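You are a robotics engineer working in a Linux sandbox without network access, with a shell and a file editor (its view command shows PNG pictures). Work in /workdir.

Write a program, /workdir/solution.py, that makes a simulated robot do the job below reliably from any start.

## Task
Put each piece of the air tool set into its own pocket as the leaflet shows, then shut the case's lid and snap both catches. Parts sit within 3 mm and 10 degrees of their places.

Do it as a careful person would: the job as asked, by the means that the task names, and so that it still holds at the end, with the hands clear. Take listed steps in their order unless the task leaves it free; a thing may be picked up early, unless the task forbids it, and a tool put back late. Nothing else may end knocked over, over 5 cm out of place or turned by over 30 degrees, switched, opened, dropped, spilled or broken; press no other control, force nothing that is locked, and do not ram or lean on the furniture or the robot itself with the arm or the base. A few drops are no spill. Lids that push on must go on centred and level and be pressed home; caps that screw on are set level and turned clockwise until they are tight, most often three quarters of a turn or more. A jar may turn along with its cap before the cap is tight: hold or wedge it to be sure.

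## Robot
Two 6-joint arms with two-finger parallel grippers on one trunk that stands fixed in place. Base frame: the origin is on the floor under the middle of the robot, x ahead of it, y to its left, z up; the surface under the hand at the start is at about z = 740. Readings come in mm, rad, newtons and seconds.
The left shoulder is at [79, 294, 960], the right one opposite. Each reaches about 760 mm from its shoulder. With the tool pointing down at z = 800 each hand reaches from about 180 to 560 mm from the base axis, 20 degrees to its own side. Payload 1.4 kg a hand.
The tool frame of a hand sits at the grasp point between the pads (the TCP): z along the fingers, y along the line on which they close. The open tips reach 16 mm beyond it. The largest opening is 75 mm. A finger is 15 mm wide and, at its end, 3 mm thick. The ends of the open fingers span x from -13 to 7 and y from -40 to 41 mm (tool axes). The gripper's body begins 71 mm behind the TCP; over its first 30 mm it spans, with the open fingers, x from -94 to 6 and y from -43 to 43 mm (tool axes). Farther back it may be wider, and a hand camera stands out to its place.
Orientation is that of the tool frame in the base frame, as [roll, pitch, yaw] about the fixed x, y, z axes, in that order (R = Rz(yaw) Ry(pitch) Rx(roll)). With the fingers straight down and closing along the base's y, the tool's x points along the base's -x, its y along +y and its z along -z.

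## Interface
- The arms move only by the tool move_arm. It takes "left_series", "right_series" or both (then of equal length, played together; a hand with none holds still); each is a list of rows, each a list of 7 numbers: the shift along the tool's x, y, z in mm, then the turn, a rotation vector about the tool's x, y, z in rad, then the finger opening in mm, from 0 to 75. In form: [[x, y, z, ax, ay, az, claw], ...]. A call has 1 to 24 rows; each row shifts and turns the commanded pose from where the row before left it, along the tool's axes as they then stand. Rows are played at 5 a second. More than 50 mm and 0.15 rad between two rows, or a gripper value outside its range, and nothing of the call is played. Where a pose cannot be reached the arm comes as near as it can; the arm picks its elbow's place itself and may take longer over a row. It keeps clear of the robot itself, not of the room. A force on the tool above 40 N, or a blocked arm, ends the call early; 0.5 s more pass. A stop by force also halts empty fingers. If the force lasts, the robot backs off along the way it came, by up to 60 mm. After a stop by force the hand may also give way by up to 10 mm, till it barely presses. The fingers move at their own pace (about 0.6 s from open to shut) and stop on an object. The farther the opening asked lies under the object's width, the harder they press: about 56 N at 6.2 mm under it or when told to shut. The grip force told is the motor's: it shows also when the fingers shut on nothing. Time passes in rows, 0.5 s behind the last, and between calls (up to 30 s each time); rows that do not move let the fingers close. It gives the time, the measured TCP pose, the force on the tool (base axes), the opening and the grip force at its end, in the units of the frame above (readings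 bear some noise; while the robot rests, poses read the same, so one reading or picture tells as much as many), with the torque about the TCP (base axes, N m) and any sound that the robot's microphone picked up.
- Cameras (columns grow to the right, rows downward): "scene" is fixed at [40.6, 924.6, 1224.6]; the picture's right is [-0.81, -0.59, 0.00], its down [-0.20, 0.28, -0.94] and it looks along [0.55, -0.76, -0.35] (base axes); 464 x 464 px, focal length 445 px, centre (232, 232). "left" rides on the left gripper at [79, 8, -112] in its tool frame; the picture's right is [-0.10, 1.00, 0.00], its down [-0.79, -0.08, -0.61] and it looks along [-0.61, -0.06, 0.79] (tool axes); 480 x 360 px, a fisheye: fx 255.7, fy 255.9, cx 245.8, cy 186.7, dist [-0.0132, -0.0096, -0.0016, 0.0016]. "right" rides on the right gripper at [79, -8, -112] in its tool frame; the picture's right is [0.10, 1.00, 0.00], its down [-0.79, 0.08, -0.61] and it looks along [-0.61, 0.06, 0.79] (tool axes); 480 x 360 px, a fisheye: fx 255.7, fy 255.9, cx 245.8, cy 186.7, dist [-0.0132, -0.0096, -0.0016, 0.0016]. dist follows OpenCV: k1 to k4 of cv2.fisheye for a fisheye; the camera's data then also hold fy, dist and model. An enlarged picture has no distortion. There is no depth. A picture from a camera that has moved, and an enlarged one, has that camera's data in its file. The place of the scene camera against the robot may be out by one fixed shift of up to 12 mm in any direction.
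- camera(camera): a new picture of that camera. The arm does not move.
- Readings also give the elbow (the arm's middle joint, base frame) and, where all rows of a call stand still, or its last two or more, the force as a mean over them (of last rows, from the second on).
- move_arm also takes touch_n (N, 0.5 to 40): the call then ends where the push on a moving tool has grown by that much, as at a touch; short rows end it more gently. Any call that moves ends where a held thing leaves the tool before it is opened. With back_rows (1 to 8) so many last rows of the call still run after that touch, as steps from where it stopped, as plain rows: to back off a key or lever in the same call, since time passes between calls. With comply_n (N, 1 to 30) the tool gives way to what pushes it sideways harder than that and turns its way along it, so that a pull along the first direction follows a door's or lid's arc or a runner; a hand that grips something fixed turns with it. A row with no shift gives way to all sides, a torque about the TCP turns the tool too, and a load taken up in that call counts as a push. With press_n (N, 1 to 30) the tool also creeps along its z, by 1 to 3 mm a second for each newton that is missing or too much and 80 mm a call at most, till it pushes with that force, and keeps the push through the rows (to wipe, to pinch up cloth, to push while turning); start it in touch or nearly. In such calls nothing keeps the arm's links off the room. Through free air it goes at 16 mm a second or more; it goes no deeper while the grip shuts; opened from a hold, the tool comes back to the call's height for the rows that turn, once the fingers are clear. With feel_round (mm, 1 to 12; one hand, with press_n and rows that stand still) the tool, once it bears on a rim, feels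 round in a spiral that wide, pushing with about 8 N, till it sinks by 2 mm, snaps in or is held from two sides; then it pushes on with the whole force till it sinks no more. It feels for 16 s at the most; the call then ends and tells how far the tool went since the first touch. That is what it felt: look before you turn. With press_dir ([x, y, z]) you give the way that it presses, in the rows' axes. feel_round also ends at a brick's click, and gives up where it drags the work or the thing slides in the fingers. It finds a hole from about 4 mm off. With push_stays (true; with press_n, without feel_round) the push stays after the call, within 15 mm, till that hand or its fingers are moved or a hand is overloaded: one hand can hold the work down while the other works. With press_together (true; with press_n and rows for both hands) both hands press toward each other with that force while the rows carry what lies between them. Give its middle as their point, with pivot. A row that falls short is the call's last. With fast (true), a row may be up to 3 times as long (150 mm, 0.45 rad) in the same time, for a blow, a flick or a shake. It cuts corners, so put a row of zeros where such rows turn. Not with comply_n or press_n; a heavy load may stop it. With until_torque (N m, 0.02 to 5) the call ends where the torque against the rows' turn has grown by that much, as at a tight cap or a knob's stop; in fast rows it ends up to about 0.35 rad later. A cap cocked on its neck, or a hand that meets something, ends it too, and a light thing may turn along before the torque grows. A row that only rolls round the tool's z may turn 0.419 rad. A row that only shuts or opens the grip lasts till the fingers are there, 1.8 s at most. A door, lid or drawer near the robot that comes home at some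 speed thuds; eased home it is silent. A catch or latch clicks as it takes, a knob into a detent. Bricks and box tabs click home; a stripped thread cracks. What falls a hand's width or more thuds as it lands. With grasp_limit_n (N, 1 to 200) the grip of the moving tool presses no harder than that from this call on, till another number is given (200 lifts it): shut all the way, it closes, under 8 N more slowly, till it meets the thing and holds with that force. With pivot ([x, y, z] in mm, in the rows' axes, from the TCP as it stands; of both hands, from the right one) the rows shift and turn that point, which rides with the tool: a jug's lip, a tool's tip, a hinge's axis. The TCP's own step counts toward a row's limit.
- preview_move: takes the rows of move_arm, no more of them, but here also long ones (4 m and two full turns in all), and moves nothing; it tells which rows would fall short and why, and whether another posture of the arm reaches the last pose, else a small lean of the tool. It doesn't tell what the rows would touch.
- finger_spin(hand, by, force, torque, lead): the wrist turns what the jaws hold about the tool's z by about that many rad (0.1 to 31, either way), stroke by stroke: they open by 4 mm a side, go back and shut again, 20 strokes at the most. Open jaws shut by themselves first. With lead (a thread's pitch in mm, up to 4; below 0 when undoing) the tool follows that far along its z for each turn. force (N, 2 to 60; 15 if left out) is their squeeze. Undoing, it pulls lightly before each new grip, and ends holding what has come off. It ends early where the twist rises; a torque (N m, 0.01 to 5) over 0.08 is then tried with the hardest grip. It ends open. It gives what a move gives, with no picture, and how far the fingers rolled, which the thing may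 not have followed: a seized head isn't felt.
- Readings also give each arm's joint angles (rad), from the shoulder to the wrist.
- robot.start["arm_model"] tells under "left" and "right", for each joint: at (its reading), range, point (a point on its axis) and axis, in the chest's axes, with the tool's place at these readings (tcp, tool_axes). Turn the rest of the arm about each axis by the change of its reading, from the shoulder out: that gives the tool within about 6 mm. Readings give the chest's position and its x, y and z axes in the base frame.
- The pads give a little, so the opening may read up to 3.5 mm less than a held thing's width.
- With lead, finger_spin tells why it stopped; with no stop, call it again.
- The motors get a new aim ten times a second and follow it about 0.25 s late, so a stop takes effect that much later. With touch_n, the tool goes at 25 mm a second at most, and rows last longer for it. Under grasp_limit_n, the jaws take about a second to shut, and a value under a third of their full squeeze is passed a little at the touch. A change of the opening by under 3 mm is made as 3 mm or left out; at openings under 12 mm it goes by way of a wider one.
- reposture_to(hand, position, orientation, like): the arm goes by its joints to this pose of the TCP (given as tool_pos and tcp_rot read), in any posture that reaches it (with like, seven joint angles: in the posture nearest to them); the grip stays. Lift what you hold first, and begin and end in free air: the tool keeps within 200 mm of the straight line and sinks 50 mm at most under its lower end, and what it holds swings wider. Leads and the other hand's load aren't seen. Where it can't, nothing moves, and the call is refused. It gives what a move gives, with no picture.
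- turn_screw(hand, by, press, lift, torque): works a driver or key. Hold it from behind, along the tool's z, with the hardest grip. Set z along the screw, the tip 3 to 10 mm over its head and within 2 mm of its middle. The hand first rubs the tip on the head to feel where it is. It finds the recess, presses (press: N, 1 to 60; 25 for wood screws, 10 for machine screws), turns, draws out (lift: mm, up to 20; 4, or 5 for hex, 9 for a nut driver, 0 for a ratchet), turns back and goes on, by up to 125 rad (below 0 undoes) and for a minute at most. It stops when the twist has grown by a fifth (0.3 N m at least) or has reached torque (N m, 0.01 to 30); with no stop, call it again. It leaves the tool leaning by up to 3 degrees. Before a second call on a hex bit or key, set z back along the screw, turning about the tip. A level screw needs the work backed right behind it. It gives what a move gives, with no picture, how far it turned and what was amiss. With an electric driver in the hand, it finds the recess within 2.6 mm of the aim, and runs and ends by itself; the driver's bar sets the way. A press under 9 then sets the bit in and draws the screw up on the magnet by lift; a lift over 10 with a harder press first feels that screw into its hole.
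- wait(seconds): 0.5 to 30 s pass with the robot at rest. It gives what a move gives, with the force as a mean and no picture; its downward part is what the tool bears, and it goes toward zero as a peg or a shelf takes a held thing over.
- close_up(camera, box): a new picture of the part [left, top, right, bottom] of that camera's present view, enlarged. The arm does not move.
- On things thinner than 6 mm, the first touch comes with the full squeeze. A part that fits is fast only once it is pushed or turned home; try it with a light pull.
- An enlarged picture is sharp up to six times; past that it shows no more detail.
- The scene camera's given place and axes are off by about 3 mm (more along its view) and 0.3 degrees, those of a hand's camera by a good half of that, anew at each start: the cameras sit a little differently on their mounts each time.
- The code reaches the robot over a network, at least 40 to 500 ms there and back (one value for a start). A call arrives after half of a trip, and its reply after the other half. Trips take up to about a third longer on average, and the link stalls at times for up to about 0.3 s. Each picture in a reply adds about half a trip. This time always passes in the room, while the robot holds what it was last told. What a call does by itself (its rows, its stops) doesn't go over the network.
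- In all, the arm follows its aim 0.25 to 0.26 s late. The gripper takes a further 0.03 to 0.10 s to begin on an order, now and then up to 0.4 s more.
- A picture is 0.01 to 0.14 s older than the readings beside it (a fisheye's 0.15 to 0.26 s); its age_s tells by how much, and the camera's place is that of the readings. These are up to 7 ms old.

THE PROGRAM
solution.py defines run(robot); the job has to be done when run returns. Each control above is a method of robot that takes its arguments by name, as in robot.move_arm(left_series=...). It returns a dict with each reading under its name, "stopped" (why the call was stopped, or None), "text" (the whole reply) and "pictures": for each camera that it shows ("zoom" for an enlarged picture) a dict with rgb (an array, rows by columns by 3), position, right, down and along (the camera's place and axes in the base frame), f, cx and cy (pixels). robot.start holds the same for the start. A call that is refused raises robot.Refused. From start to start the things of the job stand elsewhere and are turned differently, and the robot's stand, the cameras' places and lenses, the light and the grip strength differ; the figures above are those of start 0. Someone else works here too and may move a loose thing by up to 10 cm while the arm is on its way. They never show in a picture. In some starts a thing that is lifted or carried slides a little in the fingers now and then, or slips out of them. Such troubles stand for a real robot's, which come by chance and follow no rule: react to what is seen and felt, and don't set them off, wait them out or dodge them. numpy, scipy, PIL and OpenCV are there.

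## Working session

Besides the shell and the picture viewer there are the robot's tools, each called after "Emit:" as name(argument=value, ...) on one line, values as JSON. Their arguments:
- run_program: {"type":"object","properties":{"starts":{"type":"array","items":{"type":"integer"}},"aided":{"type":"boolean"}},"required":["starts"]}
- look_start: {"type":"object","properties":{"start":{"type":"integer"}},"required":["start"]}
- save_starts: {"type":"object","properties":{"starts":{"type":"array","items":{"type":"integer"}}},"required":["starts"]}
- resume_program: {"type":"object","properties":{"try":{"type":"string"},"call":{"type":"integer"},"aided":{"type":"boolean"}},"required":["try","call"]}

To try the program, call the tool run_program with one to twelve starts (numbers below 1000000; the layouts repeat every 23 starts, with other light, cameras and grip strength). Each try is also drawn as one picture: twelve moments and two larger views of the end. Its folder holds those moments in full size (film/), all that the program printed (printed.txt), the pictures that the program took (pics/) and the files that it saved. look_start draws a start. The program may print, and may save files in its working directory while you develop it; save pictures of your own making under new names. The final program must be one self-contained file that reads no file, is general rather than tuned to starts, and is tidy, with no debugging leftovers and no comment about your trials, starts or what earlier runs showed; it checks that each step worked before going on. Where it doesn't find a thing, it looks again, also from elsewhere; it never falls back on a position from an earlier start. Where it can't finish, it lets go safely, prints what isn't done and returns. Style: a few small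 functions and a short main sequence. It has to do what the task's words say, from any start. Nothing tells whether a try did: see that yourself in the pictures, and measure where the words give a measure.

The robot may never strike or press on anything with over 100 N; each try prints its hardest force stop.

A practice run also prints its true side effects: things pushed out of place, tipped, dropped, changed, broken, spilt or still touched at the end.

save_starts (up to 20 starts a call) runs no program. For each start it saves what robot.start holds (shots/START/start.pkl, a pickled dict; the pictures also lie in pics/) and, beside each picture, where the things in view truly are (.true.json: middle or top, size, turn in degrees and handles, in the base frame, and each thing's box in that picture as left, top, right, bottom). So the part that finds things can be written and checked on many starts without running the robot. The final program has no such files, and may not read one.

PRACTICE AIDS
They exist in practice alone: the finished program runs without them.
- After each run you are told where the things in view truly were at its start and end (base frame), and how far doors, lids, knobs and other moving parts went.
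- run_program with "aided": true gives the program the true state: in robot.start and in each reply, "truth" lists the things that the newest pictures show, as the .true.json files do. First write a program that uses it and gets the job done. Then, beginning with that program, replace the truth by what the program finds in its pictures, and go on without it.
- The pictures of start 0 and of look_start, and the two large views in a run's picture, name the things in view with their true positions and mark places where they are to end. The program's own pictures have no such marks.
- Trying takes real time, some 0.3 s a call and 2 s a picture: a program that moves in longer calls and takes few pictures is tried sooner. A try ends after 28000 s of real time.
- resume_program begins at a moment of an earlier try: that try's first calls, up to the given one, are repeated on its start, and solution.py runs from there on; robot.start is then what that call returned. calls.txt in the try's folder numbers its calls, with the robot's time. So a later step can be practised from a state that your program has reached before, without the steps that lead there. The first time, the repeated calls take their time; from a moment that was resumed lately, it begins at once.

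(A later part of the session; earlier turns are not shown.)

```bash
cd /workdir && cat src/a_base.py src/b_models.py
```

```text
"""Pack the air tool set into its case, shut the lid and snap both catches.

Lengths are in mm. A pose is a 4 x 4 matrix, in the base frame unless its use says otherwise.
"""
import itertools
import math
from dataclasses import dataclass, field, replace

import cv2
import numpy as np
from numpy.linalg import inv, norm
from scipy import fft
from scipy.ndimage import map_coordinates
from scipy.optimize import least_squares
from scipy.spatial import ConvexHull
from scipy.spatial.transform import Rotation

TABLE = 740.0
X, Y, Z = np.eye(3)


class Trouble(Exception):
    """A step did not go as planned."""


# ---------------------------------------------------------------- geometry

def pose(shift=(0, 0, 0), turn=(0, 0, 0)):
    """A pose from a shift and a rotation vector in radians."""
    angle = math.hypot(*turn)
    x, y, z = (float(part) / (angle or 1) for part in turn)
    c, s, k = math.cos(angle), math.sin(angle), 1 - math.cos(angle)
    return np.array([(x * x * k + c, x * y * k - z * s, x * z * k + y * s, shift[0]),
                     (x * y * k + z * s, y * y * k + c, y * z * k - x * s, shift[1]),
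                     (x * z * k - y * s, y * z * k + x * s, z * z * k + c, shift[2]), (0, 0, 0, 1)], float)


def turned(axis, degrees):
    return pose(turn=axis * math.radians(degrees))


def apply(T, points):
    return np.asarray(points, float) @ T[:3, :3].T + T[:3, 3]


def twist(T):
    """The shift and the rotation vector of a pose, as six numbers."""
    return np.r_[T[:3, 3], cv2.Rodrigues(T[:3, :3])[0].ravel()]


def blend(A, B, share):
    """The pose that share of the straight way from A to B."""
    step = twist(inv(A) @ B) * share
    return A @ pose(step[:3], step[3:])


def distance(A, B):
    return norm(A[:3, 3] - B[:3, 3])


def heading(T):
    return np.degrees(np.arctan2(T[1, 0], T[0, 0]))


def tilt(T):
    return np.degrees(np.arccos(np.clip(T[2, 2], -1, 1)))


def unit(vectors):
    return vectors / (norm(vectors, axis=-1, keepdims=True) + 1e-12)


def ramp(value, low, high):
    return np.clip((value - low) / (high - low), 0, 1)


def hand(point, yaw=0, pitch=0):
    """A tool pose with level jaws. Pitch 0 points the fingers down, a negative one tips them toward the yaw."""
    return pose(point) @ turned(Z, yaw) @ turned(Y, 180 + pitch)


def raised(T, height):
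    return pose(Z * height) @ T


# ---------------------------------------------------------------- shapes of the gripper, the case and the parts

BLACK, BLUE, BRASS, GREY, HOLE, CHROME = range(6)     # chrome mirrors the table and has no outline to go by


def circle(radius, centre=(0, 0), sides=32, first=0, last=360):
    angles = np.radians(np.linspace(first, last, sides, endpoint=last - first < 360))
    return centre + radius * np.c_[np.cos(angles), np.sin(angles)]


def prism(outline, low, high):
    return np.array([(x, y, z) for x, y in outline for z in (low, high)])


def block(xs, ys, zs):
    return np.array(list(itertools.product(xs, ys, zs)), float)


def post(radius, low, high, top_radius=None, sides=32):
    """An upright cylinder or cone."""
    ends = (radius, low), (top_radius or radius, high)
    return np.array([(x, y, z) for r, z in ends for x, y in circle(r, sides=sides)])


def rod(radius, start, end, height, yaw=0):
    """A lying cylinder that runs outward along the yaw."""
    return apply(raised(turned(Z, yaw), height) @ turned(Y, 90), post(radius, start, end, sides=24))


def rounded(solid, radius):
    """A solid grown by a ball."""
    points = (solid[:, None] + radius * unit(block(*[(-1, 0, 1)] * 3))).reshape(-1, 3)
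    return points[ConvexHull(points).vertices]


def skin(solid, step):
    """Points spread over the surface of a convex solid."""
    points = []
    for corners in solid[ConvexHull(solid).simplices]:
        n = int(norm(corners - np.roll(corners, 1, 0), axis=1).max() / step) + 1
        points += [np.array([i, j, n - i - j]) @ corners / n for i in range(n + 1) for j in range(n + 1 - i)]
    points = np.array(points)
    return np.vstack([solid, points[np.unique(np.round(points / step), axis=0, return_index=True)[1]]])


class Shape:
    """A thing made of coloured convex solids."""

    def __init__(self, *pieces):
        self.colours = np.array([colour for colour, _ in pieces])
        self.solids = [solid for _, solid in pieces]
        self.points = np.vstack(self.solids)
        self.low, self.high = self.points.min(0), self.points.max(0)
        self.middle = (self.low + self.high) / 2
        planes = [np.unique(ConvexHull(solid).equations.round(4), axis=0) for solid in self.solids]
        self.planes = np.vstack(planes)
        self.firsts = np.cumsum([0] + [len(p) for p in planes[:-1]])

    def apart(self, points):
        """Roughly how far the nearest of the points lies outside."""
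        return np.maximum.reduceat(points @ self.planes[:, :3].T + self.planes[:, 3], self.firsts, axis=1).min()

    def cast(self, eye, targets):
        """The first solid on each ray (-1 for none) and its depth, which is 1 at the target."""
        along = (targets - eye) @ self.planes[:, :3].T + 1e-9
        cut = -(self.planes[:, :3] @ eye + self.planes[:, 3]) / along
        enter = np.maximum.reduceat(np.where(along < 0, cut, 0), self.firsts, axis=1)
        leave = np.minimum.reduceat(np.where(along > 0, cut, np.inf), self.firsts, axis=1)
        depth = np.where(enter < leave, enter, np.inf)
        return np.where(np.isfinite(depth.min(1)), depth.argmin(1), -1), depth.min(1)

    def edges(self, eye):
        """Points, tangents and outward normals of the outlines and colour borders that show from the eye."""
        sight = unit(self.middle - eye)
        across = np.linalg.svd(sight[None])[2][1:].T
        step = norm(self.high - self.low) / 70
        points, tangents, normals, owners = [], [], [], []
        for index, solid in enumerate(self.solids):
            flat = (solid - eye) @ across / ((solid - eye) @ sight)[:, None] * norm(self.middle - eye)
            loop = cv2.convexHull(flat.astype(np.float32), returnPoints=False).ravel()
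            loop = np.r_[loop, loop[0]]
            run = np.r_[0, np.cumsum(norm(np.diff(flat[loop], axis=0), axis=1))]
            at = np.interp(np.arange(step / 2, run[-1], step), run, np.arange(len(loop)))
            a, b = solid[loop[at.astype(int)]], solid[loop[at.astype(int) + 1]]
            normal = unit(np.cross(b - a, a - eye))
            points.append(a + (b - a) * (at % 1)[:, None])
            tangents.append(unit(b - a))
            normals.append(normal * np.sign(np.sum(normal * (a - solid.mean(0)), 1))[:, None])
            owners.append(np.full(len(at), index))
        points, tangents, normals, owners = map(np.concatenate, (points, tangents, normals, owners))
        inside, outside = (self.cast(eye, points + normals * side)[0] for side in (-0.25, 0.5))
        shows = (inside == owners) & ((outside < 0) | (self.colours[outside] != self.colours[owners]))
        shows &= self.colours[owners] != CHROME
        return points[shows], tangents[shows], normals[shows]


# The gripper, in the tool frame. The finger is the one on the +y side, with the jaws shut.
FINGER = [np.vstack([block(xs, (0, thick), [z]) for xs, thick, z in levels]) for levels in (
    (((-6.5, 4.7), 2.2, 16), ((-18.5, 5.3), 4, 4), ((-33, 5.5), 7, -12)),
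    (((-33, 5.5), 7, -12), ((-55, 6), 17, -37)),
    (((-55, 6), 17, -37), ((-94, 6), 23.5, -52), ((-94, 6), 23.5, -71)))]
PALM = [block((-96, 6), (-43, 43), (-92, -71)), block((-96, -76), (-15, 15), (-110, -90)),
        block((-72, -16), (-28, 28), (-200, -90)), block((-16, 75), (-14, 14), (-129, -117)),
        apply(pose((79, 0, -112)) @ turned(Y, -37.7), block((-11, 11), (-21, 21), (-22, 0)))]
FINGER_SKIN = np.vstack([skin(solid, step) for solid, step in zip(FINGER, (4, 8, 12))])
PALM_SKIN = np.vstack([skin(solid, 14) for solid in PALM])
WRIST_SKIN = np.vstack([skin(solid, 25) for solid in (rod(31, 0, 93, -74), block((-40, 32), (-36, 36), (-45, 32)))])


def both_fingers(points, gap):
    return [(points + Y * gap / 2) * (1, side, 1) for side in (1, -1)]


# The case, in its own frame: the origin is the middle of the foam's top, x points to the hinge and y to the left.
FOAM_HEIGHT = 24.0
HINGE = pose((90.3, 0, 0))
LID_OPEN = 108.0
TAB, TAB_WIDTH = np.array([-192, 0, 15]), 50      # where the lid's tab is pinched, in the lid's frame
CATCHES = [pose((-95.3, y, -15)) for y in (85, -85)]
FOAM_OUTLINES = [np.array(outline, float) for outline in (
    [(81.8, 138), (81.8, -138), (-81.7, -138), (-81.7, 138)],
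    [(68.6, 108.9), (68.6, 63.2), (64.6, 63.2), (64.6, 0.4), (49, 0.4), (49, 63.2), (45, 63.2), (45, 68.7),
     (5.6, 80.3), (-8.6, 104.1), (-8.6, 127.2), (53.7, 113.5)],
    [(35.4, 66.2), (35.4, 16.3), (16.6, 16.3), (16.6, 31.8), (1.2, 31.8), (1.2, 50.7), (16.6, 50.7), (16.6, 66.2)],
    [(-8.3, 53.8), (-8.3, 19.3), (-27.2, 19.3), (-27.2, 34.9), (-42.6, 34.9), (-42.6, 53.8)],
    [(-20.2, 123.1), (-20.2, 73.3), (-39.1, 73.3), (-39.1, 123.1)],
    [(-51.4, 128.1), (-51.4, 17.3), (-71.7, 17.3), (-71.7, 128.1)],
    [*circle(26.2, (45.9, -37.8), 23, -164.6, 164.6), (-0.7, -30.8), (-0.7, -44.7)],
    circle(25.25, (45.8, -101.8)),
    *(circle(8.05, centre) for centre in ((-43.6, -1.8), (-24.6, -32.8), (-62.5, -32.8))),
    *(circle(12.75, (x, -71.85), 6) for x in (-11.7, -58.5)),
    *(circle(12.65, (x, -111.9)) for x in (-11.7, -58.5)))]

TRAY = Shape((BLACK, block((-88, 98), (-144, 144), (-FOAM_HEIGHT, 1))),
             *((BLACK, apply(catch, block((-33, 6), (-21, 21), (-9, 24)))) for catch in CATCHES))


def foam_edges():
    """Points, tangents and normals along the foam's edges; the normals point into the foam."""
    rows = []
    for index, outline in enumerate(FOAM_OUTLINES):
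        inward = np.sign(cv2.contourArea(outline.astype(np.float32), True)) * (-1 if index else 1)
        for a, b in zip(outline, np.roll(outline, -1, 0)):
            n, (tx, ty) = int(norm(b - a) / 2) + 1, unit(b - a)
            rows += [[(*(a + (b - a) * (i + 0.5) / n), 0), (tx, ty, 0), (-ty * inward, tx * inward, 0)]
                     for i in range(n)]
    return tuple(np.array(rows).transpose(1, 0, 2))


FOAM_EDGES = foam_edges()


def lid_frame(angle):
    """The lid in the case's frame; shut, it has the case's axes, with the origin on the hinge."""
    return HINGE @ turned(Y, angle)


class Kind:
    """A sort of part. Its frame has the case's axes once it is seated, and the origin level with its underside.

    seats are its places in the case, depth below the foam's top. It looks the same every period degrees (0 if round).
    """

    def __init__(self, name, seats, depth, period, grips, *pieces):
        self.name, self.period, self.grips, self.depth = name, period, grips, depth
        self.seats = [pose((*seat, -depth)) for seat in seats]
        self.shape = Shape(*pieces)
        self.radius = norm(self.shape.high - self.shape.low) / 2
        self.yaw_step = min(20, 750 / self.radius)
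        self.skin = np.vstack([skin(solid, 9)[::3] for solid in self.shape.solids])
        blocks = self.shape.solids if self.radius > 50 else [self.shape.points]
        self.boxes = [(solid.min(0), solid.max(0)) for solid in blocks]
        self.stances = [(pose(), period)]
        sizes = np.array([np.prod(np.sort(np.ptp(solid, axis=0))[1:]) for solid in self.shape.solids])
        self.areas = np.array([sizes[self.shape.colours == colour].sum() for colour in (BLACK, BLUE, BRASS)])


def flats(spot, angles, width, cost=0, spare=13):
    """Grips across parallel sides, each as (frame, width, opening, cost).

    The frame lies between the fingertips with x along the closing line. Skewed ones serve where no other does.
    """
    return [(pose(spot) @ turned(Z, angle + skew), width, width + spare, cost + abs(skew) * 0.5)
            for angle in angles for skew in ((0, -11, 11, -22, 22) if width < 25 else (0,))]


def all_round(height, width, cost=0):
    return [(pose(Z * height) @ turned(Z, angle), width, width + 13, cost) for angle in range(0, 180, 10)]


def connector(*yaws):
    pieces = [(BLACK, rounded(block((-4.4, 4.4), (-4.4, 4.4), (3.85, 12.65)), 3.5))]
    for yaw in yaws:
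        pieces += [(BLACK, rod(8.2, 5.5, 20.8, 8.25, yaw)), (BLUE, rod(7.95, 20.8, 24, 8.25, yaw)),
                   (HOLE, rod(3.75, 24, 24.05, 8.25, yaw))]
    return pieces


# In the leaflet's order.
KINDS = [
    Kind('straight connector', [(-29.65, 98.2)], 5.2, 180,
         flats((0, 0, 6.5), [0], 16.4) + flats((0, 0, 7), [90], 48)
         + flats((0, 13, 5), [0], 16.4, 3) + flats((0, -13, 5), [0], 16.4, 3), *connector(90, -90)),
    Kind('elbow connector', [(-17.75, 44.2)], 5.2, 360,
         flats((-8, 0, 7), [0], 32) + flats((0, -8, 7), [90], 32)
         + flats((0, -19, 5), [0], 16.4, 3) + flats((-19, 0, 5), [90], 16.4, 3), *connector(-90, 180)),
    Kind('tee connector', [(26, 41.25)], 5.2, 360,
         flats((-8, 0, 7), [0], 32) + flats((0, 0, 7), [90], 48) + flats((-19, 0, 5), [90], 16.4, 3)
         + flats((0, -19, 5), [0], 16.4, 3) + flats((0, 19, 5), [0], 16.4, 3), *connector(90, -90, 180)),
    Kind('tire chuck', [(-61.55, 72.7)], 6, 360,
         flats((0, 0, 5), [0], 12) + flats((0, 18, 5), [0], 12, 3) + flats((0, -18, 5), [0], 12, 3),
         (BRASS, rod(9.1, 39.8, 54.2, 9, 90)), (CHROME, rod(6, -36.8, 39.8, 9, 90)),
         (BLACK, rod(9.1, 36.8, 54.2, 9, -90))),
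    Kind('blow gun', [(56.8, 64.2)], 9, 360,
         flats((-29, 41.7, 9), [75.7], 21.7, spare=9) + flats((0, -7, 7), [0], 13.6, 1),
         (BLUE, rounded(block((-6.9, 6.9), (3.5, 39.1), (3.5, 18.5)), 3.5)),
         (BLUE, rounded(prism([(-59.3, 42.1), (-59.3, 56.4), (0, 26), (0, 42.2)], 3.5, 18.5), 3.5)),
         (BLACK, prism([(-49.3, 17), (-48.3, 21.6), (-10.5, 5.1), (-10.5, 13.6)], 4.1, 17.9)),
         (GREY, rod(6.8, 0, 10.1, 11, -90)), (GREY, rod(3.9, 10.1, 50.3, 11, -90)),
         (GREY, np.vstack([rod(5.35, 50.3, 58.3, 11, -90), rod(2.8, 58.3, 61.8, 11, -90)]))),
    Kind('steel nipple', [(-24.6, -32.8), (-62.5, -32.8), (-43.6, -1.8)], 10, 60,
         flats((0, 0, 11), [30, 90, 150], 16.4) + all_round(28, 10.7, 5),
         (GREY, post(7.15, 0, 11.1)), (GREY, post(9.5, 11.1, 20.7, sides=6)), (GREY, post(6, 20.7, 26.6)),
         (GREY, post(4, 26.6, 41)), (GREY, np.vstack([post(5.35, 33.1, 34.5), post(4, 31.3, 36.3)])),
         (BLACK, post(2.3, 41, 41.05))),
    Kind('tape roll', [(45.8, -101.8)], 6, 0, all_round(9, 48),
         (BRASS, post(24, 0, 1.3)), (GREY, post(22, 1.3, 16.7)), (BRASS, post(24, 16.7, 18)),
         (HOLE, post(12.4, 18, 18.05))),
    Kind('dial gauge', [(45.9, -37.8)], 9.5, 360, all_round(11, 50) + all_round(16, 50, 3),
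         (BLACK, np.vstack([post(25, 1, 22.8), post(24.1, 0, 24)])), (GREY, post(21.85, 24, 24.05)),
         (BRASS, block((-36, -24.5), (-5.75, 5.75), (3.5, 15))), (BRASS, rod(4.9, 36, 46.3, 9.2, 180))),
    Kind('hex reducer', [(-11.7, -71.85), (-58.5, -71.85)], 7, 60,
         flats((0, 0, 7), [30, 90, 150], 20.6) + all_round(20, 13.2, 2),
         (BRASS, np.vstack([post(11.95, 0.9, 15.6, sides=6), post(10.75, 0, 16.8, sides=6)])),
         (BRASS, post(6.6, 15.6, 30)), (BLACK, post(3.85, 30, 30.05))),
    Kind('quick coupler', [(-11.7, -111.9), (-58.5, -111.9)], 15.5, 0, all_round(22, 25.4) + all_round(31, 25.4, 3),
         (BRASS, post(11.35, 0, 20)), (GREY, np.vstack([post(12.7, 20, 40), post(10.5, 43, 44)])),
         (HOLE, post(5.9, 44, 44.05)))]


@dataclass(eq=False)
class Part:
    kind: Kind
    pose: np.ndarray = None     # None while its place is unknown
    seat: np.ndarray = None     # its pose in the case's frame, once it is packed

    @property
    def middle(self):
        return apply(self.pose, self.kind.shape.middle)
```

```bash
cd /workdir && cat src/c_vision.py
```

```text
# ---------------------------------------------------------------- pictures

class View:
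    """A picture, the true pose of its camera and the things known to stand in the way, as (shape, pose)."""

    def __init__(self, picture, camera, screens=()):
        self.picture, self.screens = picture, list(screens)
        self.camera, self.eye = camera, camera[:3, 3]
        self.rgb = cv2.GaussianBlur(picture['rgb'].astype(np.float32), (0, 0), 0.7)
        self.size, self.wood = np.array(self.rgb.shape[1::-1]), table_colour(self.rgb)

    def project(self, points):
        """Pixel indices of points; those behind the camera fall far outside."""
        lens = self.picture
        local = apply(inv(self.camera), points)
        flat = local[..., :2] / np.maximum(local[..., 2:], 1e-3)
        if 'dist' in lens:
            angle = np.arctan2(norm(local[..., :2], axis=-1), local[..., 2])[..., None]
            flat = unit(local[..., :2]) * angle * np.polyval([*lens['dist'][::-1], 1], angle ** 2)
        return flat * (lens['f'], lens.get('fy', lens['f'])) + (lens['cx'] - 0.5, lens['cy'] - 0.5)

    def shows(self, points, margin=0):
        """Which of the points lie in the picture with nothing known before them."""
        pixels = self.project(points)
        shown = ((pixels > margin) & (pixels < self.size - 1 - margin)).all(-1)
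        for shape, T in self.screens:
            shown[shown] = shape.cast(apply(inv(T), self.eye), apply(inv(T), points[shown]))[1] > 0.99
        return shown

    def flatten(self, frame, reach, scale):
        """The picture laid on a frame's xy plane, rows along x, and where it is valid."""
        xs, ys = (np.arange(-int(r * scale), int(r * scale) + 1) / scale for r in reach)
        points = apply(frame, np.stack(np.broadcast_arrays(xs[:, None], ys, 0), -1))
        pixels = np.clip(self.project(points), -9, 9999).astype(np.float32)
        spacing = norm(np.diff(pixels[len(xs) // 2, len(ys) // 2:][:2], axis=0))
        smooth = cv2.GaussianBlur(self.rgb, (0, 0), spacing * 0.35) if spacing > 1.8 else self.rgb
        image = cv2.remap(smooth, pixels, None, cv2.INTER_LINEAR, borderMode=cv2.BORDER_REPLICATE)
        seen = self.shows(points[::3, ::3].reshape(-1, 3)).reshape(points[::3, ::3].shape[:2])
        seen = seen.repeat(3, 0).repeat(3, 1)[:len(xs), :len(ys)].astype(np.uint8)
        return image, cv2.erode(seen, np.ones((5, 5))) > 0

    def edge_offsets(self, pixels, normals, span, white):
        """How far along each normal the best edge lies, in pixels, and how distinct it is.

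        With white, only a rise to the foam's brightness counts as an edge.
        """
        steps = np.arange(-int(2 * span) - 4, int(2 * span) + 5) / 2
        spots = (pixels[:, None] + steps[:, None] * normals[:, None]).transpose(2, 0, 1)[::-1]
        line = np.stack([map_coordinates(self.rgb[..., c], spots, order=1, mode='nearest') for c in range(3)], -1)
        change, steps = line[:, 4:] - line[:, :-4], steps[2:-2]
        if white:
            level = np.percentile(line.min(2), 90)
            strength = change[..., 1] / (0.2 * level) * ramp(line[:, 4:].min(2) / level, 0.4, 0.6)
        else:
            strength = norm(change, axis=2) / (0.12 * norm(line[:, 2:-2], axis=2) + 6)
        peaks = (strength[:, 1:-1] >= strength[:, 2:]) & (strength[:, 1:-1] >= strength[:, :-2])
        merit = peaks * np.tanh(strength[:, 1:-1] / 2) * np.exp(-0.7 * (steps[1:-1] / span) ** 2)
        rows, best = np.arange(len(pixels)), merit.argmax(1) + 1
        before, peak, after = (strength[rows, best + i] for i in (-1, 0, 1))
        offsets = steps[best] + np.clip(0.25 * (before - after) / np.minimum(before - 2 * peak + after, -1e-6), -1, 1)
        return offsets, ramp(peak, 0.3, 1) * (merit.max(1) > 0)


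def fit(view, shape, guess, slack, spans=(2.5, 1.5, 1, 0.7, 0.5), yaw=0):
    """Refine the pose of a shape (None for the foam) on its edges; gives the pose and the share of edges met.

    slack is how far the guess may be off, in mm and degrees: along and about its own axes, turned by yaw.
    """
    centre = pose(shape.middle if shape else (0, 0, 0)) @ turned(Z, yaw)
    slack = np.r_[slack[:3], np.radians(slack[3:])]
    moved = lambda x: guess @ centre @ pose(x[:3] * slack[:3], x[3:] * slack[3:]) @ inv(centre)
    x, met = np.zeros(6), 0.0
    for span in spans:
        T = moved(x)
        points, tangents, normals = shape.edges(apply(inv(T), view.eye)) if shape else FOAM_EDGES
        shown = view.shows(apply(T, points + normals), 4) & view.shows(apply(T, points - normals), 4)
        if shown.sum() < 25:
            return T, 0.0
        points, tangents, normals = points[shown], tangents[shown], normals[shown]
        pixels, ahead, beside = (view.project(apply(T, points + way * 0.1)) for way in (0, tangents, normals))
        across = unit(ahead - pixels)[:, ::-1] * (1, -1)
        across *= np.sign(np.sum(across * (beside - pixels), 1))[:, None]
        scale = np.median(norm(beside - pixels, axis=1)) * 10
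        offsets, weights = view.edge_offsets(pixels, across, max(span * scale, 1.5), white=not shape)
        miss = lambda x: (np.sum((view.project(apply(moved(x), points)) - pixels) * across, 1) - offsets) / scale
        slopes = np.array([(miss(x + 0.01 * axis) - miss(x)) / 0.01 for axis in np.eye(6)]).T
        for _ in range(4):
            errors = miss(x)
            trust = slopes.T * weights / (1 + (3 * errors / span) ** 2) * 1500 / len(points)
            x = x - np.linalg.solve(trust @ slopes + np.eye(6), trust @ errors + x)
        met = np.mean(weights * (abs(miss(x)) < 0.3 + 0.6 / scale))
    return moved(x), met


def spot_case(view, guess, reach, yaws, sizes):
    """Rough pose of the case, from the best match of the foam's pattern round the guess."""
    scale = 0.4
    image, seen = view.flatten(guess, np.add(reach, (150, 200)), scale)
    light = image.min(2)
    white = np.where(light > 0.8 * np.percentile(light[seen], 98), 1, -1).astype(np.float32) * seen
    matches = []
    for yaw, size in itertools.product(yaws, sizes):
        stamp = np.zeros((121, 161), np.float32)
        layers = [(FOAM_OUTLINES[0] * 1.15, -1), (FOAM_OUTLINES[0], 1)] + [(o, -1) for o in FOAM_OUTLINES[1:]]
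        for outline, value in layers:
            corners = (outline @ turned(Z, yaw)[:2, :2].T * size * scale)[:, ::-1] + (80, 60)
            cv2.fillPoly(stamp, [np.round(corners * 8).astype(np.int32)], value, shift=3)
        _, score, _, (col, row) = cv2.minMaxLoc(cv2.matchTemplate(white, stamp / size, cv2.TM_CCORR))
        matches.append((score, yaw, size, *(np.array([row + 60.5, col + 80.5]) - np.array(white.shape) / 2) / scale))
    _, yaw, size, x, y = max(matches)
    T = guess @ pose((x, y, 0)) @ turned(Z, yaw)
    T[:3, 3] = view.eye + (T[:3, 3] - view.eye) / size
    return T


def fit_case(view, guess, spans=(3, 2, 1, 0.7, 0.5)):
    return fit(view, None, guess, (20, 20, 20, 6, 6, 6), spans)


# ---------------------------------------------------------------- telling the parts from the table

STAMP = 105     # side of a template, in pixels


def table_colour(rgb):
    pixels = rgb[::4, ::4].reshape(-1, 3) + 1
    warm, red = np.log(pixels[:, 0] / pixels[:, 2]), np.log(pixels[:, 0] / pixels[:, 1])
    wooden = (warm > 0.15) & (warm < 0.8) & (red < 0.35) & (pixels[:, 0] > 70)
    return np.median(pixels[wooden] if wooden.sum() > 200 else pixels, 0)


def colour_maps(image, wood):
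    """How black, blue, brassy and grey each pixel is, against the table's colour."""
    level = np.log((image + 8) / (wood + 8))
    warm = level[..., 0] - level[..., 2]
    blue, brass = ramp(-warm, 0.7, 1.1), ramp(warm, 0.2, 0.5)
    black = ramp(-level.mean(2), 0.65, 1) * (1 - blue) * (1 - brass)
    return np.dstack([black, blue, brass, ramp(-warm, 0.12, 0.28) * (1 - blue) * (1 - black)]).astype(np.float32)


def edge_map(image, full):
    """Edges as vectors at twice their angle, of length 1 from the contrast full on."""
    gx, gy = (cv2.Sobel(image, cv2.CV_32F, *order) / 8 for order in ((1, 0), (0, 1)))
    cosine, sine = (np.einsum('ijk->ij', product) for product in (gx * gx - gy * gy, 2 * gx * gy))
    size = np.hypot(cosine, sine) + 1e-9
    return np.dstack([cosine, sine]) * (ramp(np.sqrt(size), full / 4, full) / size)[..., None]


def picture_maps(view, frame, reach, scale):
    """The four colour maps and the two edge maps of a square on a frame's plane."""
    image, seen = view.flatten(frame, (reach, reach), scale)
    return np.dstack([colour_maps(image, view.wood), edge_map(np.log(image + 15), 0.1)]) * seen[..., None]


def stamp(shape, T, eye, scale):
    """Weights that score picture_maps for a posed shape; T and the eye are in the maps' frame."""
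    solids = [apply(T, solid) for solid in shape.solids]
    labels = np.full((STAMP, STAMP), 9, np.uint8)
    for i in np.argsort([-norm(solid.mean(0) - eye) for solid in solids]):
        flat = (eye + (solids[i] - eye) * eye[2] / (eye[2] - solids[i][:, 2:]))[:, 1::-1] * scale + STAMP // 2
        label = GREY if shape.colours[i] == CHROME else int(shape.colours[i])
        cv2.fillConvexPoly(labels, cv2.convexHull(np.round(flat * 8).astype(np.int32)), label, shift=3)
    layers = (labels[..., None] == np.arange(5)).astype(np.float32)
    edges = edge_map(cv2.GaussianBlur(layers, (0, 0), 0.7), 0.3)
    inner, outer = (cv2.dilate(np.float32(labels < 9), np.ones((size, size))) for size in (5, 13))
    rim = (outer - inner)[..., None] / np.sum(outer - inner)
    areas = np.sqrt(np.bincount(labels.ravel())[:4], dtype=np.float32)
    return np.dstack([layers[..., :4] / (areas * areas.sum() + 1) - rim, edges / np.sum(edges ** 2)]) / 2


def match(view, shape, poses, play):
    """The best (score, pose) among poses with a common middle, each free to shift across the line of sight by play."""
    middle = apply(poses[0], shape.middle)
    frame = pose(middle)
    frame[:3, :3] = np.linalg.svd((middle - view.eye)[None])[2][::-1].T
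    reach = norm(shape.high - shape.low) / 2 + 0.6 * play + 8
    scale = (STAMP // 2 + 0.01) / reach
    spectrum = fft.rfft2(picture_maps(view, frame, reach, scale), axes=(0, 1))
    shifts = fft.fftfreq(STAMP) * STAMP / scale
    allowed = np.hypot(shifts[:, None], shifts) <= play
    best = (0, poses[0])
    for T in poses:
        weights = fft.rfft2(stamp(shape, inv(frame) @ T, apply(inv(frame), view.eye), scale), axes=(0, 1))
        scores = fft.irfft2(np.einsum('ijk,ijk->ij', spectrum, weights.conj()), (STAMP, STAMP)) * allowed
        if scores.max() > best[0]:
            row, col = np.unravel_index(scores.argmax(), scores.shape)
            best = scores.max(), pose(frame[:3, :2] @ shifts[[row, col]]) @ T
    return best


def swivelled(shape, T, axis, degrees):
    """A pose turned round the shape's middle, about an axis of the base frame."""
    middle = apply(T, shape.middle)
    return pose(middle) @ turned(axis, degrees) @ pose(-middle) @ T


def grounded(shape, T, eye, floor):
    """A pose slid along the line of sight until the shape rests at a height."""
    ray = apply(T, shape.middle) - eye
    return pose(ray * (floor - apply(T, shape.points)[:, 2].min()) / ray[2]) @ T


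def track(view, kind, T, lean=0.3):
    """The pose of a part that is thought to be within some mm of T, and the share of its edges met."""
    slack = (5, 5, 4, lean, lean, 6 if kind.period else 0.1)
    guesses = T, match(view, kind.shape, [T], 14)[1]
    return max((fit(view, kind.shape, guess, slack, (3, 2, 1.2, 0.8, 0.5)) for guess in guesses), key=lambda f: f[1])


def best_heading(view, kind, stance, spot):
    """The best (score, pose) of a kind in a stance, where it shows near a spot of the surface that it rests on."""
    T = grounded(kind.shape, pose(spot - apply(stance, kind.shape.middle)) @ stance, view.eye, spot[2])
    yaws = np.arange(0, 360 if tilt(stance) else kind.period or 1, kind.yaw_step)
    score, T = match(view, kind.shape, [swivelled(kind.shape, T, Z, yaw) for yaw in yaws], 0.5 * kind.radius + 6)
    return score, grounded(kind.shape, T, view.eye, spot[2])


def likely_spots(view, centre, reach, kinds):
    """The (kind, spot) in a level square where black, blue, brass and edges lie together in enough amounts."""
    maps = picture_maps(view, pose(centre), reach, 1)
    amounts = cv2.blur(np.dstack([maps[..., :3], norm(maps[..., 4:], axis=2)]), (3, 3))[::3, ::3]
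    for kind in kinds:
        sigma, needs = 0.65 * kind.radius, np.r_[kind.areas, 30 * kind.radius]
        near = (cv2.GaussianBlur(amounts, (0, 0), sigma / 3) * 2 * np.pi * sigma ** 2 / (needs + 1))[..., needs > 60]
        merit = np.prod(near / (near + 0.6), 2)
        peaks = merit == cv2.dilate(merit, np.ones((int(sigma / 3) * 2 + 1,) * 2))
        for row, col in np.argwhere(peaks & (near.min(2) > 0.07)):
            yield kind, centre + (3 * row - reach, 3 * col - reach, 0)


def candidates(view, centre, reach, kinds):
    """Where in a square of the table the kinds may lie the right way up, as (score, kind, pose, view)."""
    for kind, spot in likely_spots(view, np.array([*centre[:2], TABLE]), reach, kinds):
        score, T = best_heading(view, kind, pose(), spot)
        if score > 0.25:
            yaws = np.linspace(-0.5, 0.5, 5) * kind.yaw_step if kind.period else [0]
            score, T = match(view, kind.shape, [swivelled(kind.shape, T, Z, yaw) for yaw in yaws], 8)
            yield score, kind, grounded(kind.shape, T, view.eye, TABLE), view


def overlap(a, b):
    """Whether two parts seem to lie in the same place."""
    return (a.kind.shape.apart(apply(inv(a.pose), [b.middle])) < 10
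            or b.kind.shape.apart(apply(inv(b.pose), [a.middle])) < 10 or norm(a.middle - b.middle) < 25)


def identify(found, parts, counts):
    """The further parts that best explain the candidates, with no more of a kind in all than counts allows."""
    ranked, known = [], list(parts)
    for score, kind, T, view in found:
        if score > 0.3:
            seen, met = fit(view, kind.shape, T, (5, 5, 2, 0.3, 0.3, 10 if kind.period else 0.3))
            if met > 0.45 and score + met > 1.05:
                rank = (score + met) * (kind.areas.sum() + 100) ** 0.12
                ranked.append((rank, Part(kind, raised(seen, T[2, 3] - seen[2, 3]))))
    for _, part in sorted(ranked, key=lambda entry: -entry[0]):
        if sum(p.kind is part.kind for p in known) < counts[part.kind] and not any(overlap(part, p) for p in known):
            known.append(part)
    return known[len(parts):]


def recognise(looks, counts):
    """The parts in pictures, each given as (view, centre, reach). What is found is blanked out to show what is near it."""
    parts = []
    while looks:
        kinds = [kind for kind in KINDS if sum(part.kind is kind for part in parts) < counts[kind]]
        new = identify([found for look in looks for found in candidates(*look, kinds)], parts, counts)
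        looks = [look for look in looks if kinds and any(norm(part.middle - look[1]) < 1.4 * look[2] for part in new)]
        for view, _, _ in looks:
            view.screens += [(part.kind.shape, part.pose) for part in new]
        parts += new
    return parts
```

```bash
cd /workdir && cat src/d_arm.py src/e_plan.py
```

```text
# ---------------------------------------------------------------- arms

JOINT_RANGE = np.array([(-2.5, 2.9), (-1.45, 1.97), (0.42, 2.95), (-1.45, 1.45), (0.15, 3.0), (-1.98, 1.98)])
SAG = np.radians([0, 0.7, 0.5, 6, -4, 0])                       # bend of each joint per unit of gravity_load
BACKLASH = np.radians([0.155, 0.05, 0.02, 0.03, 0.05, 0.05])    # half the play between a motor and its link
DRAG = np.radians([0.36, 0.6, 0.45, 0.32, 0.26, 0.3])           # how far a moving link trails its command
LEVER = np.array([450, 450, 350, 240, 170, 70])                 # mm that a joint moves the load per radian
WRIST = np.array([-44, 0, -166.3])                              # where the last two axes meet, in the tool frame


def gravity_load(q):
    forearm = q[1] + q[2] - np.pi / 2
    wrist = 0.153 * math.cos(forearm + q[3])
    elbow = wrist + 0.456 * math.cos(forearm) + 0.112 * math.sin(forearm)
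    return np.array([0, elbow + 0.828 * math.sin(q[1]), elbow, wrist, -0.078 * math.cos(q[4]), 0])


def camera_pose(picture):
    axes = np.c_[picture['right'], picture['down'], picture['along']]
    return pose(picture['position'], Rotation.from_matrix(axes).as_rotvec())


class Arm:
    """One arm with its gripper and camera. Joint angles q are true ones; only the motors' are read and commanded."""

    def __init__(self, robot, side):
        self.robot, self.side, self.sign = robot, side, 1 if side == 'left' else -1
        self.base = np.array([60, 300 * self.sign, 960.0])
        self.lens = robot.start['pictures'][side]
        self.given_mount = inv(self.read_pose(robot.start)) @ camera_pose(self.lens)
        self.errors = np.zeros(12)      # of the joints' zeros and of the camera's mount
        self.motors = self.inverse(self.read_pose(robot.start))
        self.command = self.motors.copy()
        self.play = np.zeros(6)
        self.gap, self.opening = robot.start[side + '_finger_gap'], 75.0
        self.load = None                # the part in the jaws
        self.grip = None                # its pose in the tool frame
        self.grasp = None               # how it was taken
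        self.clicked = False            # whether the last move made a catch click

    def read_pose(self, reply):
        return pose(reply[self.side + '_tool_pos'],
                    Rotation.from_euler('xyz', reply[self.side + '_tcp_rot']).as_rotvec())

    def frames(self, q):
        """Frames of the elbow, the wrist and the tool."""
        shoulder = pose(self.base, Z * -self.sign * q[0]) @ pose(X * 20, Y * q[1])
        elbow = shoulder @ pose(Z * 264, Y * (q[2] - np.pi / 2))
        wrist = elbow @ pose((245, 0, 60), Y * (q[3] - np.pi / 2))
        flange = wrist @ pose(Z * -74, X * self.sign * (q[4] - np.pi / 2)) @ pose(turn=Z * self.sign * q[5])
        return elbow, wrist, flange @ turned(Y, 180) @ pose(-WRIST)

    def forward(self, q):
        return self.frames(q)[2]

    def inverse(self, T):
        """The joint angles of a tool pose, whatever their ranges; the arm is stretched where it falls short."""
        x, y, z = (apply(T, WRIST) - self.base).tolist()
        azimuth = math.atan2(y, x)
        R = (pose(turn=(0, 0, -azimuth)) @ T).tolist()
        pitch, roll, spin = math.atan2(-R[0][2], -R[2][2]), math.asin(R[1][2]), math.atan2(-R[1][0], R[1][1])
        out, up = math.hypot(x, y) - 20 + 74 * math.sin(pitch), z + 74 * math.cos(pitch)
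        upper, lower = 264, math.hypot(245, 60)
        bend = math.acos(min(max((out ** 2 + up ** 2 - upper ** 2 - lower ** 2) / (2 * upper * lower), -1), 1))
        shoulder = math.atan2(out, up) - math.atan2(lower * math.sin(bend), upper + lower * math.cos(bend))
        elbow = bend + math.atan2(60, 245)
        return np.array([-self.sign * azimuth, shoulder, elbow, pitch + math.pi - shoulder - elbow,
                         math.pi / 2 + self.sign * roll, self.sign * spin])

    def motors_for(self, q):
        return q - self.errors[:6] - SAG * gravity_load(q)

    def room(self, q):
        """The least angle that any joint has left before its stop or the arm's full stretch."""
        motors = self.motors_for(q)
        return min(*(motors - JOINT_RANGE[:, 0]), *(JOINT_RANGE[:, 1] - motors), q[2] - JOINT_RANGE[2, 0])

    @property
    def bent(self):
        """The joint angles but for the errors of their zeros."""
        return self.motors + self.play + SAG * gravity_load(self.motors + self.errors[:6])

    @property
    def q(self):
        return self.bent + self.errors[:6]

    @property
    def tool(self):
        return self.forward(self.q)

    @property
    def mount(self):
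        return self.given_mount @ pose(self.errors[6:9], self.errors[9:])

    def run(self, commands, still=0, **options):
        """Play commanded motor angles, one a row. Gives why the move stopped early, or None."""
        rows = []
        for a, b in itertools.pairwise(map(self.forward, (self.command, *commands))):
            count = int(max(norm(twist(inv(a) @ b).reshape(2, 3), axis=1) / (48, 0.14))) + 1
            rows += [twist(inv(blend(a, b, i / count)) @ blend(a, b, (i + 1) / count)) for i in range(count)]
        rows += [np.zeros(6)] * still
        self.clicked = False
        for first in range(0, len(rows), 24):
            series = [[*map(float, row), float(self.opening)] for row in rows[first:first + 24]]
            reply = self.robot.move_arm(**{self.side + '_series': series}, **options)
            stopped = reply['stopped'] or ('out of reach' in reply['text'] and 'a pose is out of reach')
            self.clicked |= 'click' in str(reply.get('heard'))
            if stopped:
                break
        before, self.motors = self.motors, self.inverse(self.read_pose(reply))
        self.gap = reply[self.side + '_finger_gap']
        self.play = np.clip(self.play - (self.motors - before), -BACKLASH, BACKLASH)
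        self.command = self.motors.copy() if stopped else [self.command, *commands][-1]
        if self.load and self.gap < self.grasp.width - 7:
            part, self.load = self.load, None
            raise Trouble(f'the {part.kind.name} slipped out of the jaws')
        return stopped

    def follow(self, path, pace=35, **options):
        """Go through joint angles with a gentle start and end, in rows of at most pace mm that lead the friction."""
        path = [self.q, *path]
        fine = np.vstack([np.linspace(a, b, 8, endpoint=False) for a, b in zip(path, path[1:])] + path[-1:])
        steps = np.array([twist(inv(a) @ b) for a, b in itertools.pairwise(map(self.forward, fine))])
        run = np.r_[0, np.cumsum(np.maximum(norm(steps[:, :3], axis=1), norm(steps[:, 3:], axis=1) * 320) / pace)]
        rows = np.arange(int(run[-1]) + 3)
        marks = np.cumsum(np.minimum(np.minimum(rows, rows[::-1]) + 1, 3))
        commands, last, lead = [], path[0], self.command - self.motors_for(path[0])
        for q in np.array([np.interp(marks * run[-1] / marks[-1], run, joint) for joint in fine.T]).T:
            last, lead = q, np.clip(lead + 3 * (q - last), -DRAG, DRAG)
            commands.append(self.motors_for(q) + lead)
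        return self.run(commands, **options)

    def line(self, T, pace=15, **options):
        """Move the tool straight to a pose."""
        n = int(distance(self.tool, T) / 15) + 1
        return self.follow([self.inverse(blend(self.tool, T, (i + 1) / n)) for i in range(n)], pace, **options)

    def lower(self, T, **options):
        """Come down slowly onto a pose; where the readings then show a miss, rise and aim off by it."""
        aim = T
        for _ in range(3):
            stopped = self.follow([self.inverse(raised(aim, 10)), self.inverse(aim)], 2.2, still=1, **options)
            if stopped or distance(self.tool, T) < 2:
                break
            aim = pose(0.8 * (T - self.tool)[:3, 3]) @ aim
        return stopped

    def jaws(self, opening, **options):
        self.opening = float(np.clip(opening, 0, 75))
        return self.run([], still=3, **options)

    def screens(self):
        """The gripper and its load, as things that block the camera's view."""
        solids = PALM[:1] + [finger for solid in FINGER for finger in both_fingers(solid, self.gap)]
        screens = [(Shape(*((BLACK, solid) for solid in solids)), self.tool)]
        return screens + ([(self.load.kind.shape, self.tool @ self.grip)] if self.load else [])

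    def look(self, point=None, radius=0):
        """A picture: of the whole view, or enlarged round a point."""
        camera = self.tool @ self.mount
        if point is None:
            return View(self.robot.camera(camera=self.side)['pictures'][self.side], camera, self.screens())
        whole = View(self.lens, camera)
        half = np.clip(self.lens['f'] * np.arctan2(radius, norm(point - whole.eye)), 30, 150)
        middle = np.clip(whole.project(point), half, whole.size - half)
        box = [int(v) for v in np.r_[middle - half, middle + half]]
        return View(self.robot.close_up(camera=self.side, box=box)['pictures']['zoom'], camera, self.screens())


# ---------------------------------------------------------------- the workplace, and ways through it

@dataclass
class Site:
    """What is known of the workplace."""
    arms: list
    case: np.ndarray = None
    lid: float = LID_OPEN
    holder: Arm = None      # the arm that holds the lid
    loose: list = field(default_factory=list)
    packed: list = field(default_factory=list)
    standing: list = field(default_factory=list)    # spots where the table is known to bear

    def other(self, arm):
        return self.arms[arm is self.arms[0]]

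    def free_arms(self):
        return [arm for arm in self.arms if arm is not self.holder]

    def counts(self):
        """How many of each kind are still to lie about."""
        taken = [part.kind for part in self.packed + [arm.load for arm in self.arms] if part]
        return {kind: len(kind.seats) - taken.count(kind) for kind in KINDS}

    def tab_pose(self, angle):
        """The tool pose that pinches the ends of the lid's tab, so that it can pivot between the pads."""
        shut = np.interp(self.case[0, 3], (410, 490), (-20, -50))       # steeper where the robot's body is near
        pitch = np.interp(angle, (0, 15, 70, LID_OPEN), (shut, shut - 8, -70, -78))
        return hand(apply(self.case @ lid_frame(angle), TAB), heading(self.case), pitch) @ pose((1, 0, -11))

    def boxes(self, arm, skip=()):
        """What the arm has to keep off, as (inverse pose, middle, half size); the table comes first.

        skip may hold parts, 'lid', 'catches' and 'idle arm'.
        """
        near = arm.inverse(hand((320, 100 * arm.sign, 790), 0, -35))
        body = arm.forward(near) @ inv(arm.forward(arm.motors_for(near)))    # the robot guards it by its readings
        boxes = [(pose(), (-999, -999, 0), (1999, 999, TABLE)),
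                 (body, (-200, -400, 0), (166, 400, 850)), (body, (-200, -400, 0), (30, 400, 1100)),
                 (body, (-200, 225, 0), (125, 375, 1020)), (body, (-200, -375, 0), (125, -225, 1020)),
                 (self.case, (-87, -142, -FOAM_HEIGHT), (96, 142, 0))]
        other = self.other(arm)
        if 'idle arm' not in skip or other is self.holder:
            elbow, wrist, tool = other.frames(other.inverse(self.tab_pose(self.lid)) if other is self.holder else other.q)
            boxes += [(elbow, (-60, -50, -50), (290, 50, 105)), (wrist, (-50, -45, -115), (100, 45, 45)),
                      (tool, (-100, -55, -200), (105, 55, -60)), (tool, (-60, -50, -60), (8, 50, 16))]
        if 'lid' not in skip:
            lid = self.case @ lid_frame(self.lid)
            boxes += [(lid, (-177, -142, 0), (0, 142, 36)), (lid, (-199, -26, 11), (-177, 26, 19))]
        if 'catches' not in skip:
            boxes += [(self.case @ catch, *box) for catch in CATCHES
                      for box in (((-33, -16, 0), (0, 16, 24)), ((-6, -21, -9), (6, 21, 6)))]
        for part in self.loose + self.packed:
            if part not in skip:
                boxes += [(part.pose, *box) for box in part.kind.boxes]
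        frames, lows, highs = map(np.array, zip(*boxes))
        return inv(frames), (lows + highs) / 2, (highs - lows) / 2


def gap_to(boxes, points, radii=0):
    """The least distance from balls to boxes; below zero where they overlap."""
    frames, middles, halves = boxes
    centre = (points.min(0) + points.max(0)) / 2
    rough = np.max(abs(frames[:, :3, :3] @ centre + frames[:, :3, 3] - middles) - halves, 1)
    least, reach = 99.0, np.max(norm(points - centre, axis=1) + radii)
    for i in np.argsort(rough):
        if rough[i] - reach < least:
            out = abs(apply(frames[i], points) - middles[i]) - halves[i]
            least = min(least, np.min(norm(np.maximum(out, 0), axis=1) + np.minimum(out.max(1), 0) - radii))
    return least


def clearance(arm, q, boxes, gap, load=None):
    """Room round the arm and its load (points in the tool frame), with more asked for the bulky links."""
    elbow, wrist, tool = arm.frames(q)
    forearm = apply(elbow, [(x, 0, 60) for x in range(40, 250, 40)])
    room = min(gap_to(boxes, apply(tool, np.vstack(both_fingers(FINGER_SKIN, gap)))), gap_to(boxes, forearm, 48),
               gap_to(boxes, apply(tool, PALM_SKIN), 3), gap_to(boxes, apply(wrist, WRIST_SKIN), 6))
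    return room if load is None else min(room, gap_to(boxes, apply(tool, load)))


def stride(a, b):
    return norm((a - b) * LEVER)


def sidestep(arm, q, toward, chance):
    """Random joint angles near a posture, mostly above it and nearer to the shoulder and to another posture."""
    T, size = arm.forward(q), chance.uniform(15, 110)
    shift = size * (0.8 * Z + 0.3 * unit(arm.base - T[:3, 3]) + chance.normal(0, 0.45, 3))
    q = arm.inverse(pose(shift) @ T @ pose(turn=chance.normal(0, size / 1500, 3)))
    return np.clip(q + (toward - q) * chance.uniform() ** 4 / 2, JOINT_RANGE[:, 0] + 0.1, JOINT_RANGE[:, 1] - 0.1)


def route(site, arm, goal, margin):
    """A free way to joint angles, or None. The room kept grows from what each end has up to the margin."""
    boxes, chance = site.boxes(arm), np.random.default_rng(0)
    load = apply(arm.grip, arm.load.kind.skin) if arm.load else None
    room = lambda q: clearance(arm, q, boxes, max(arm.gap, arm.opening), load)
    ends = [(q, room(q) - 1) for q in (arm.q, goal)]
    safe = lambda q: room(q) >= min(margin, *(spare + margin / 250 * stride(q, end) for end, spare in ends))
    free = lambda a, b: all(map(safe, chance.permutation(np.linspace(a, b, int(stride(a, b) / margin) + 3))))
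    trees, way = ([[arm.q]], [[goal]]), [arm.q, goal]
    for count in range(0 if free(*way) else 500):
        tree, other = trees[count % 2], trees[1 - count % 2]
        branch = tree[int(len(tree) * chance.uniform() ** 0.7)]
        q = sidestep(arm, branch[-1], other[0][0], chance)
        if free(branch[-1], q):
            tree.append(branch + [q])
            nearest = sorted(other, key=lambda twig: stride(twig[-1], q) + chance.uniform(0, 200))[0]
            if free(q, nearest[-1]):
                way = (tree[-1] + nearest[::-1])[::-1 if count % 2 else 1]
                break
        way = None
    for skip in (3, 2, 1, 1) if way else ():
        for i in range(len(way) - skip - 2, -1, -1):
            if i + skip + 1 < len(way) and free(way[i], way[i + skip + 1]):
                del way[i + 1:i + skip + 1]
    return way and way[1:]


def check(stopped):
    if stopped:
        raise Trouble(f'an arm was stopped: {stopped}')


def park_pose(arm):
    return hand((190, 500 * arm.sign, 1000), 50 * arm.sign)


def park(site, arm):
    if arm is not site.holder and distance(arm.tool, park_pose(arm)) > 60:
        travel(site, arm, park_pose(arm), park_other=False)


def travel(site, arm, T, park_other=True):
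    """Take the tool to a pose through free air, with the other arm out of the way."""
    if park_other:
        park(site, site.other(arm))
    for margin, pace in ((25, 35), (10, 15)):
        path = route(site, arm, arm.inverse(T), margin)
        if path:
            check(arm.follow(path, pace, still=1))
            arm.command = arm.command + 0.25 * (arm.q - path[-1])       # the command is never read, only inferred
            return
    raise Trouble(f'no free way for the {arm.side} arm')


def viewpoint(arm, point, yaw, pitch, range_):
    """A tool pose from which the camera sees a point at that range, clear of the fingers."""
    T = hand((0, 0, 0), yaw, pitch)
    return pose(point - apply(T, arm.mount[:3, 3] + range_ * unit(np.array([-0.3, 0, 1])))) @ T


def can_stand(site, arm, T, margin=30):
    q = arm.inverse(T)
    return arm.room(q) > 0.06 and clearance(arm, q, site.boxes(arm, ['idle arm']), 75) > margin


def stand(site, arm, point, yaw, pitch, range_, margin=30):
    """A viewpoint as near to the one asked for as the arm can take."""
    straight = azimuth(arm, point)
    for share, lean, more in itertools.product((1, 0.7, 0.4, 0), (0, 8, 16, 30), (0, 60)):
        T = viewpoint(arm, point, straight + (yaw - straight) * share, pitch - lean, range_ + more)
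        if can_stand(site, arm, T, margin):
            return T
    raise Trouble(f'the {arm.side} hand finds no place to look from')


def azimuth(arm, point):
    return np.degrees(np.arctan2(point[1] - arm.base[1], point[0] - arm.base[0]))


# ---------------------------------------------------------------- finding the case and calibrating on it

def search_case(site):
    """Look for the case from where the hands are, then from other places."""
    for spot in (None, (450, 0), (450, 200), (450, -200)):
        for arm in site.arms:
            if spot:
                arm.follow([arm.inverse(hand((300, spot[1] / 2 + 220 * arm.sign, 1040), -25 * arm.sign, -15))])
            view = arm.look()
            rough = spot_case(view, pose((480, 0, TABLE + FOAM_HEIGHT)), (220, 280), range(-24, 25, 4),
                              (0.88, 0.94, 1, 1.06, 1.12))
            case, met = fit_case(view, rough, (12, 8, 5, 3, 2, 1.5, 1))
            if met > 0.7:
                return levelled(case)
    raise Trouble('the case was not found')


def relocate_case(site, arm):
    """Look at the case from above and note where it now stands."""
    for turn, pitch, range_ in ((0, -10, 360), (30, -20, 420), (-20, 0, 320)):
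        middle = site.case[:3, 3]
        travel(site, arm, stand(site, arm, middle, azimuth(arm, middle) + turn * arm.sign, pitch, range_))
        for radius, reach in ((165, 15), (300, 130)):
            view = arm.look(middle, radius)
            rough = spot_case(view, site.case, (reach, reach), range(-reach // 12 * 3, reach // 4 + 3, 3), [1])
            view.screens += [(part.kind.shape, rough @ part.seat) for part in site.packed]
            case, met = fit_case(view, rough, (6, 4, 2, 1, 0.7))
            if met > (0.65 if site.lid else 0.35):
                site.case = levelled(case)
                for part in site.packed:
                    part.pose = site.case @ part.seat
                return
    raise Trouble('the case was not found again')


def levelled(case):
    return pose((*case[:2, 3], TABLE + FOAM_HEIGHT)) @ turned(Z, heading(case))


def solve_errors(site, sightings):
    """Fit both arms' errors and the case's place to sightings: (arm, its bent angles, its camera in the case)."""
    spread = np.tile(np.r_[np.radians([2] * 6), 1.2, 1.2, 3, np.radians([0.25] * 3)], 2)
    first = site.case

    def misses(x):
        site.arms[0].errors, site.arms[1].errors = (x[:24] * spread).reshape(2, 12)
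        site.case = first @ pose((x[24], x[25], 0), Z * x[26] / 100)
        steps = [twist(inv(arm.forward(bent + arm.errors[:6])) @ site.case @ camera @ inv(arm.mount))
                 for arm, bent, camera in sightings]
        return np.r_[np.ravel(np.array(steps) * (2, 2, 2, 450, 450, 450)), x[:24], x[24:] / 30]

    start = np.r_[np.ravel([arm.errors for arm in site.arms]) / spread, 0, 0, 0]
    misses(least_squares(misses, start, loss='soft_l1', f_scale=2, max_nfev=15).x)


def calibrate(site):
    """Learn where the hands and cameras truly are, from views of the case in many postures."""
    sightings = []
    for arm in site.arms:
        seen = len(sightings)
        for turn, pitch, range_, aside in ((0, -10, 360, 0), (50, -15, 300, 40), (75, 5, 260, -40), (15, -40, 330, -70),
                                           (0, 10, 230, 80), (-45, 0, 250, -50), (-70, -15, 300, 60),
                                           (-20, -35, 250, 0), (25, -15, 210, -60), (0, -25, 440, 0)):
            middle = apply(site.case, (-20, aside * arm.sign, 0))
            stands = (viewpoint(arm, middle, azimuth(arm, middle) + turn * arm.sign * share, pitch - lean, range_)
                      for share in (1, 0.7, 0.4) for lean in (0, 15, 30))
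            T = next((T for T in stands if can_stand(site, arm, T, 45)), None)
            if T is None:
                continue
            travel(site, arm, T)
            view = arm.look(site.case[:3, 3], 165)
            rough = spot_case(view, site.case, (50, 50), (-6, -3, 0, 3, 6), (0.94, 1, 1.06))
            case, met = fit_case(view, rough, (8, 5, 3, 2, 1, 0.7))
            if met > 0.7:
                sightings.append((arm, arm.bent, inv(case) @ view.camera))
                solve_errors(site, sightings)
        if len(sightings) - seen < 4:
            raise Trouble(f'the {arm.side} hand could not be calibrated')
    return sightings
```

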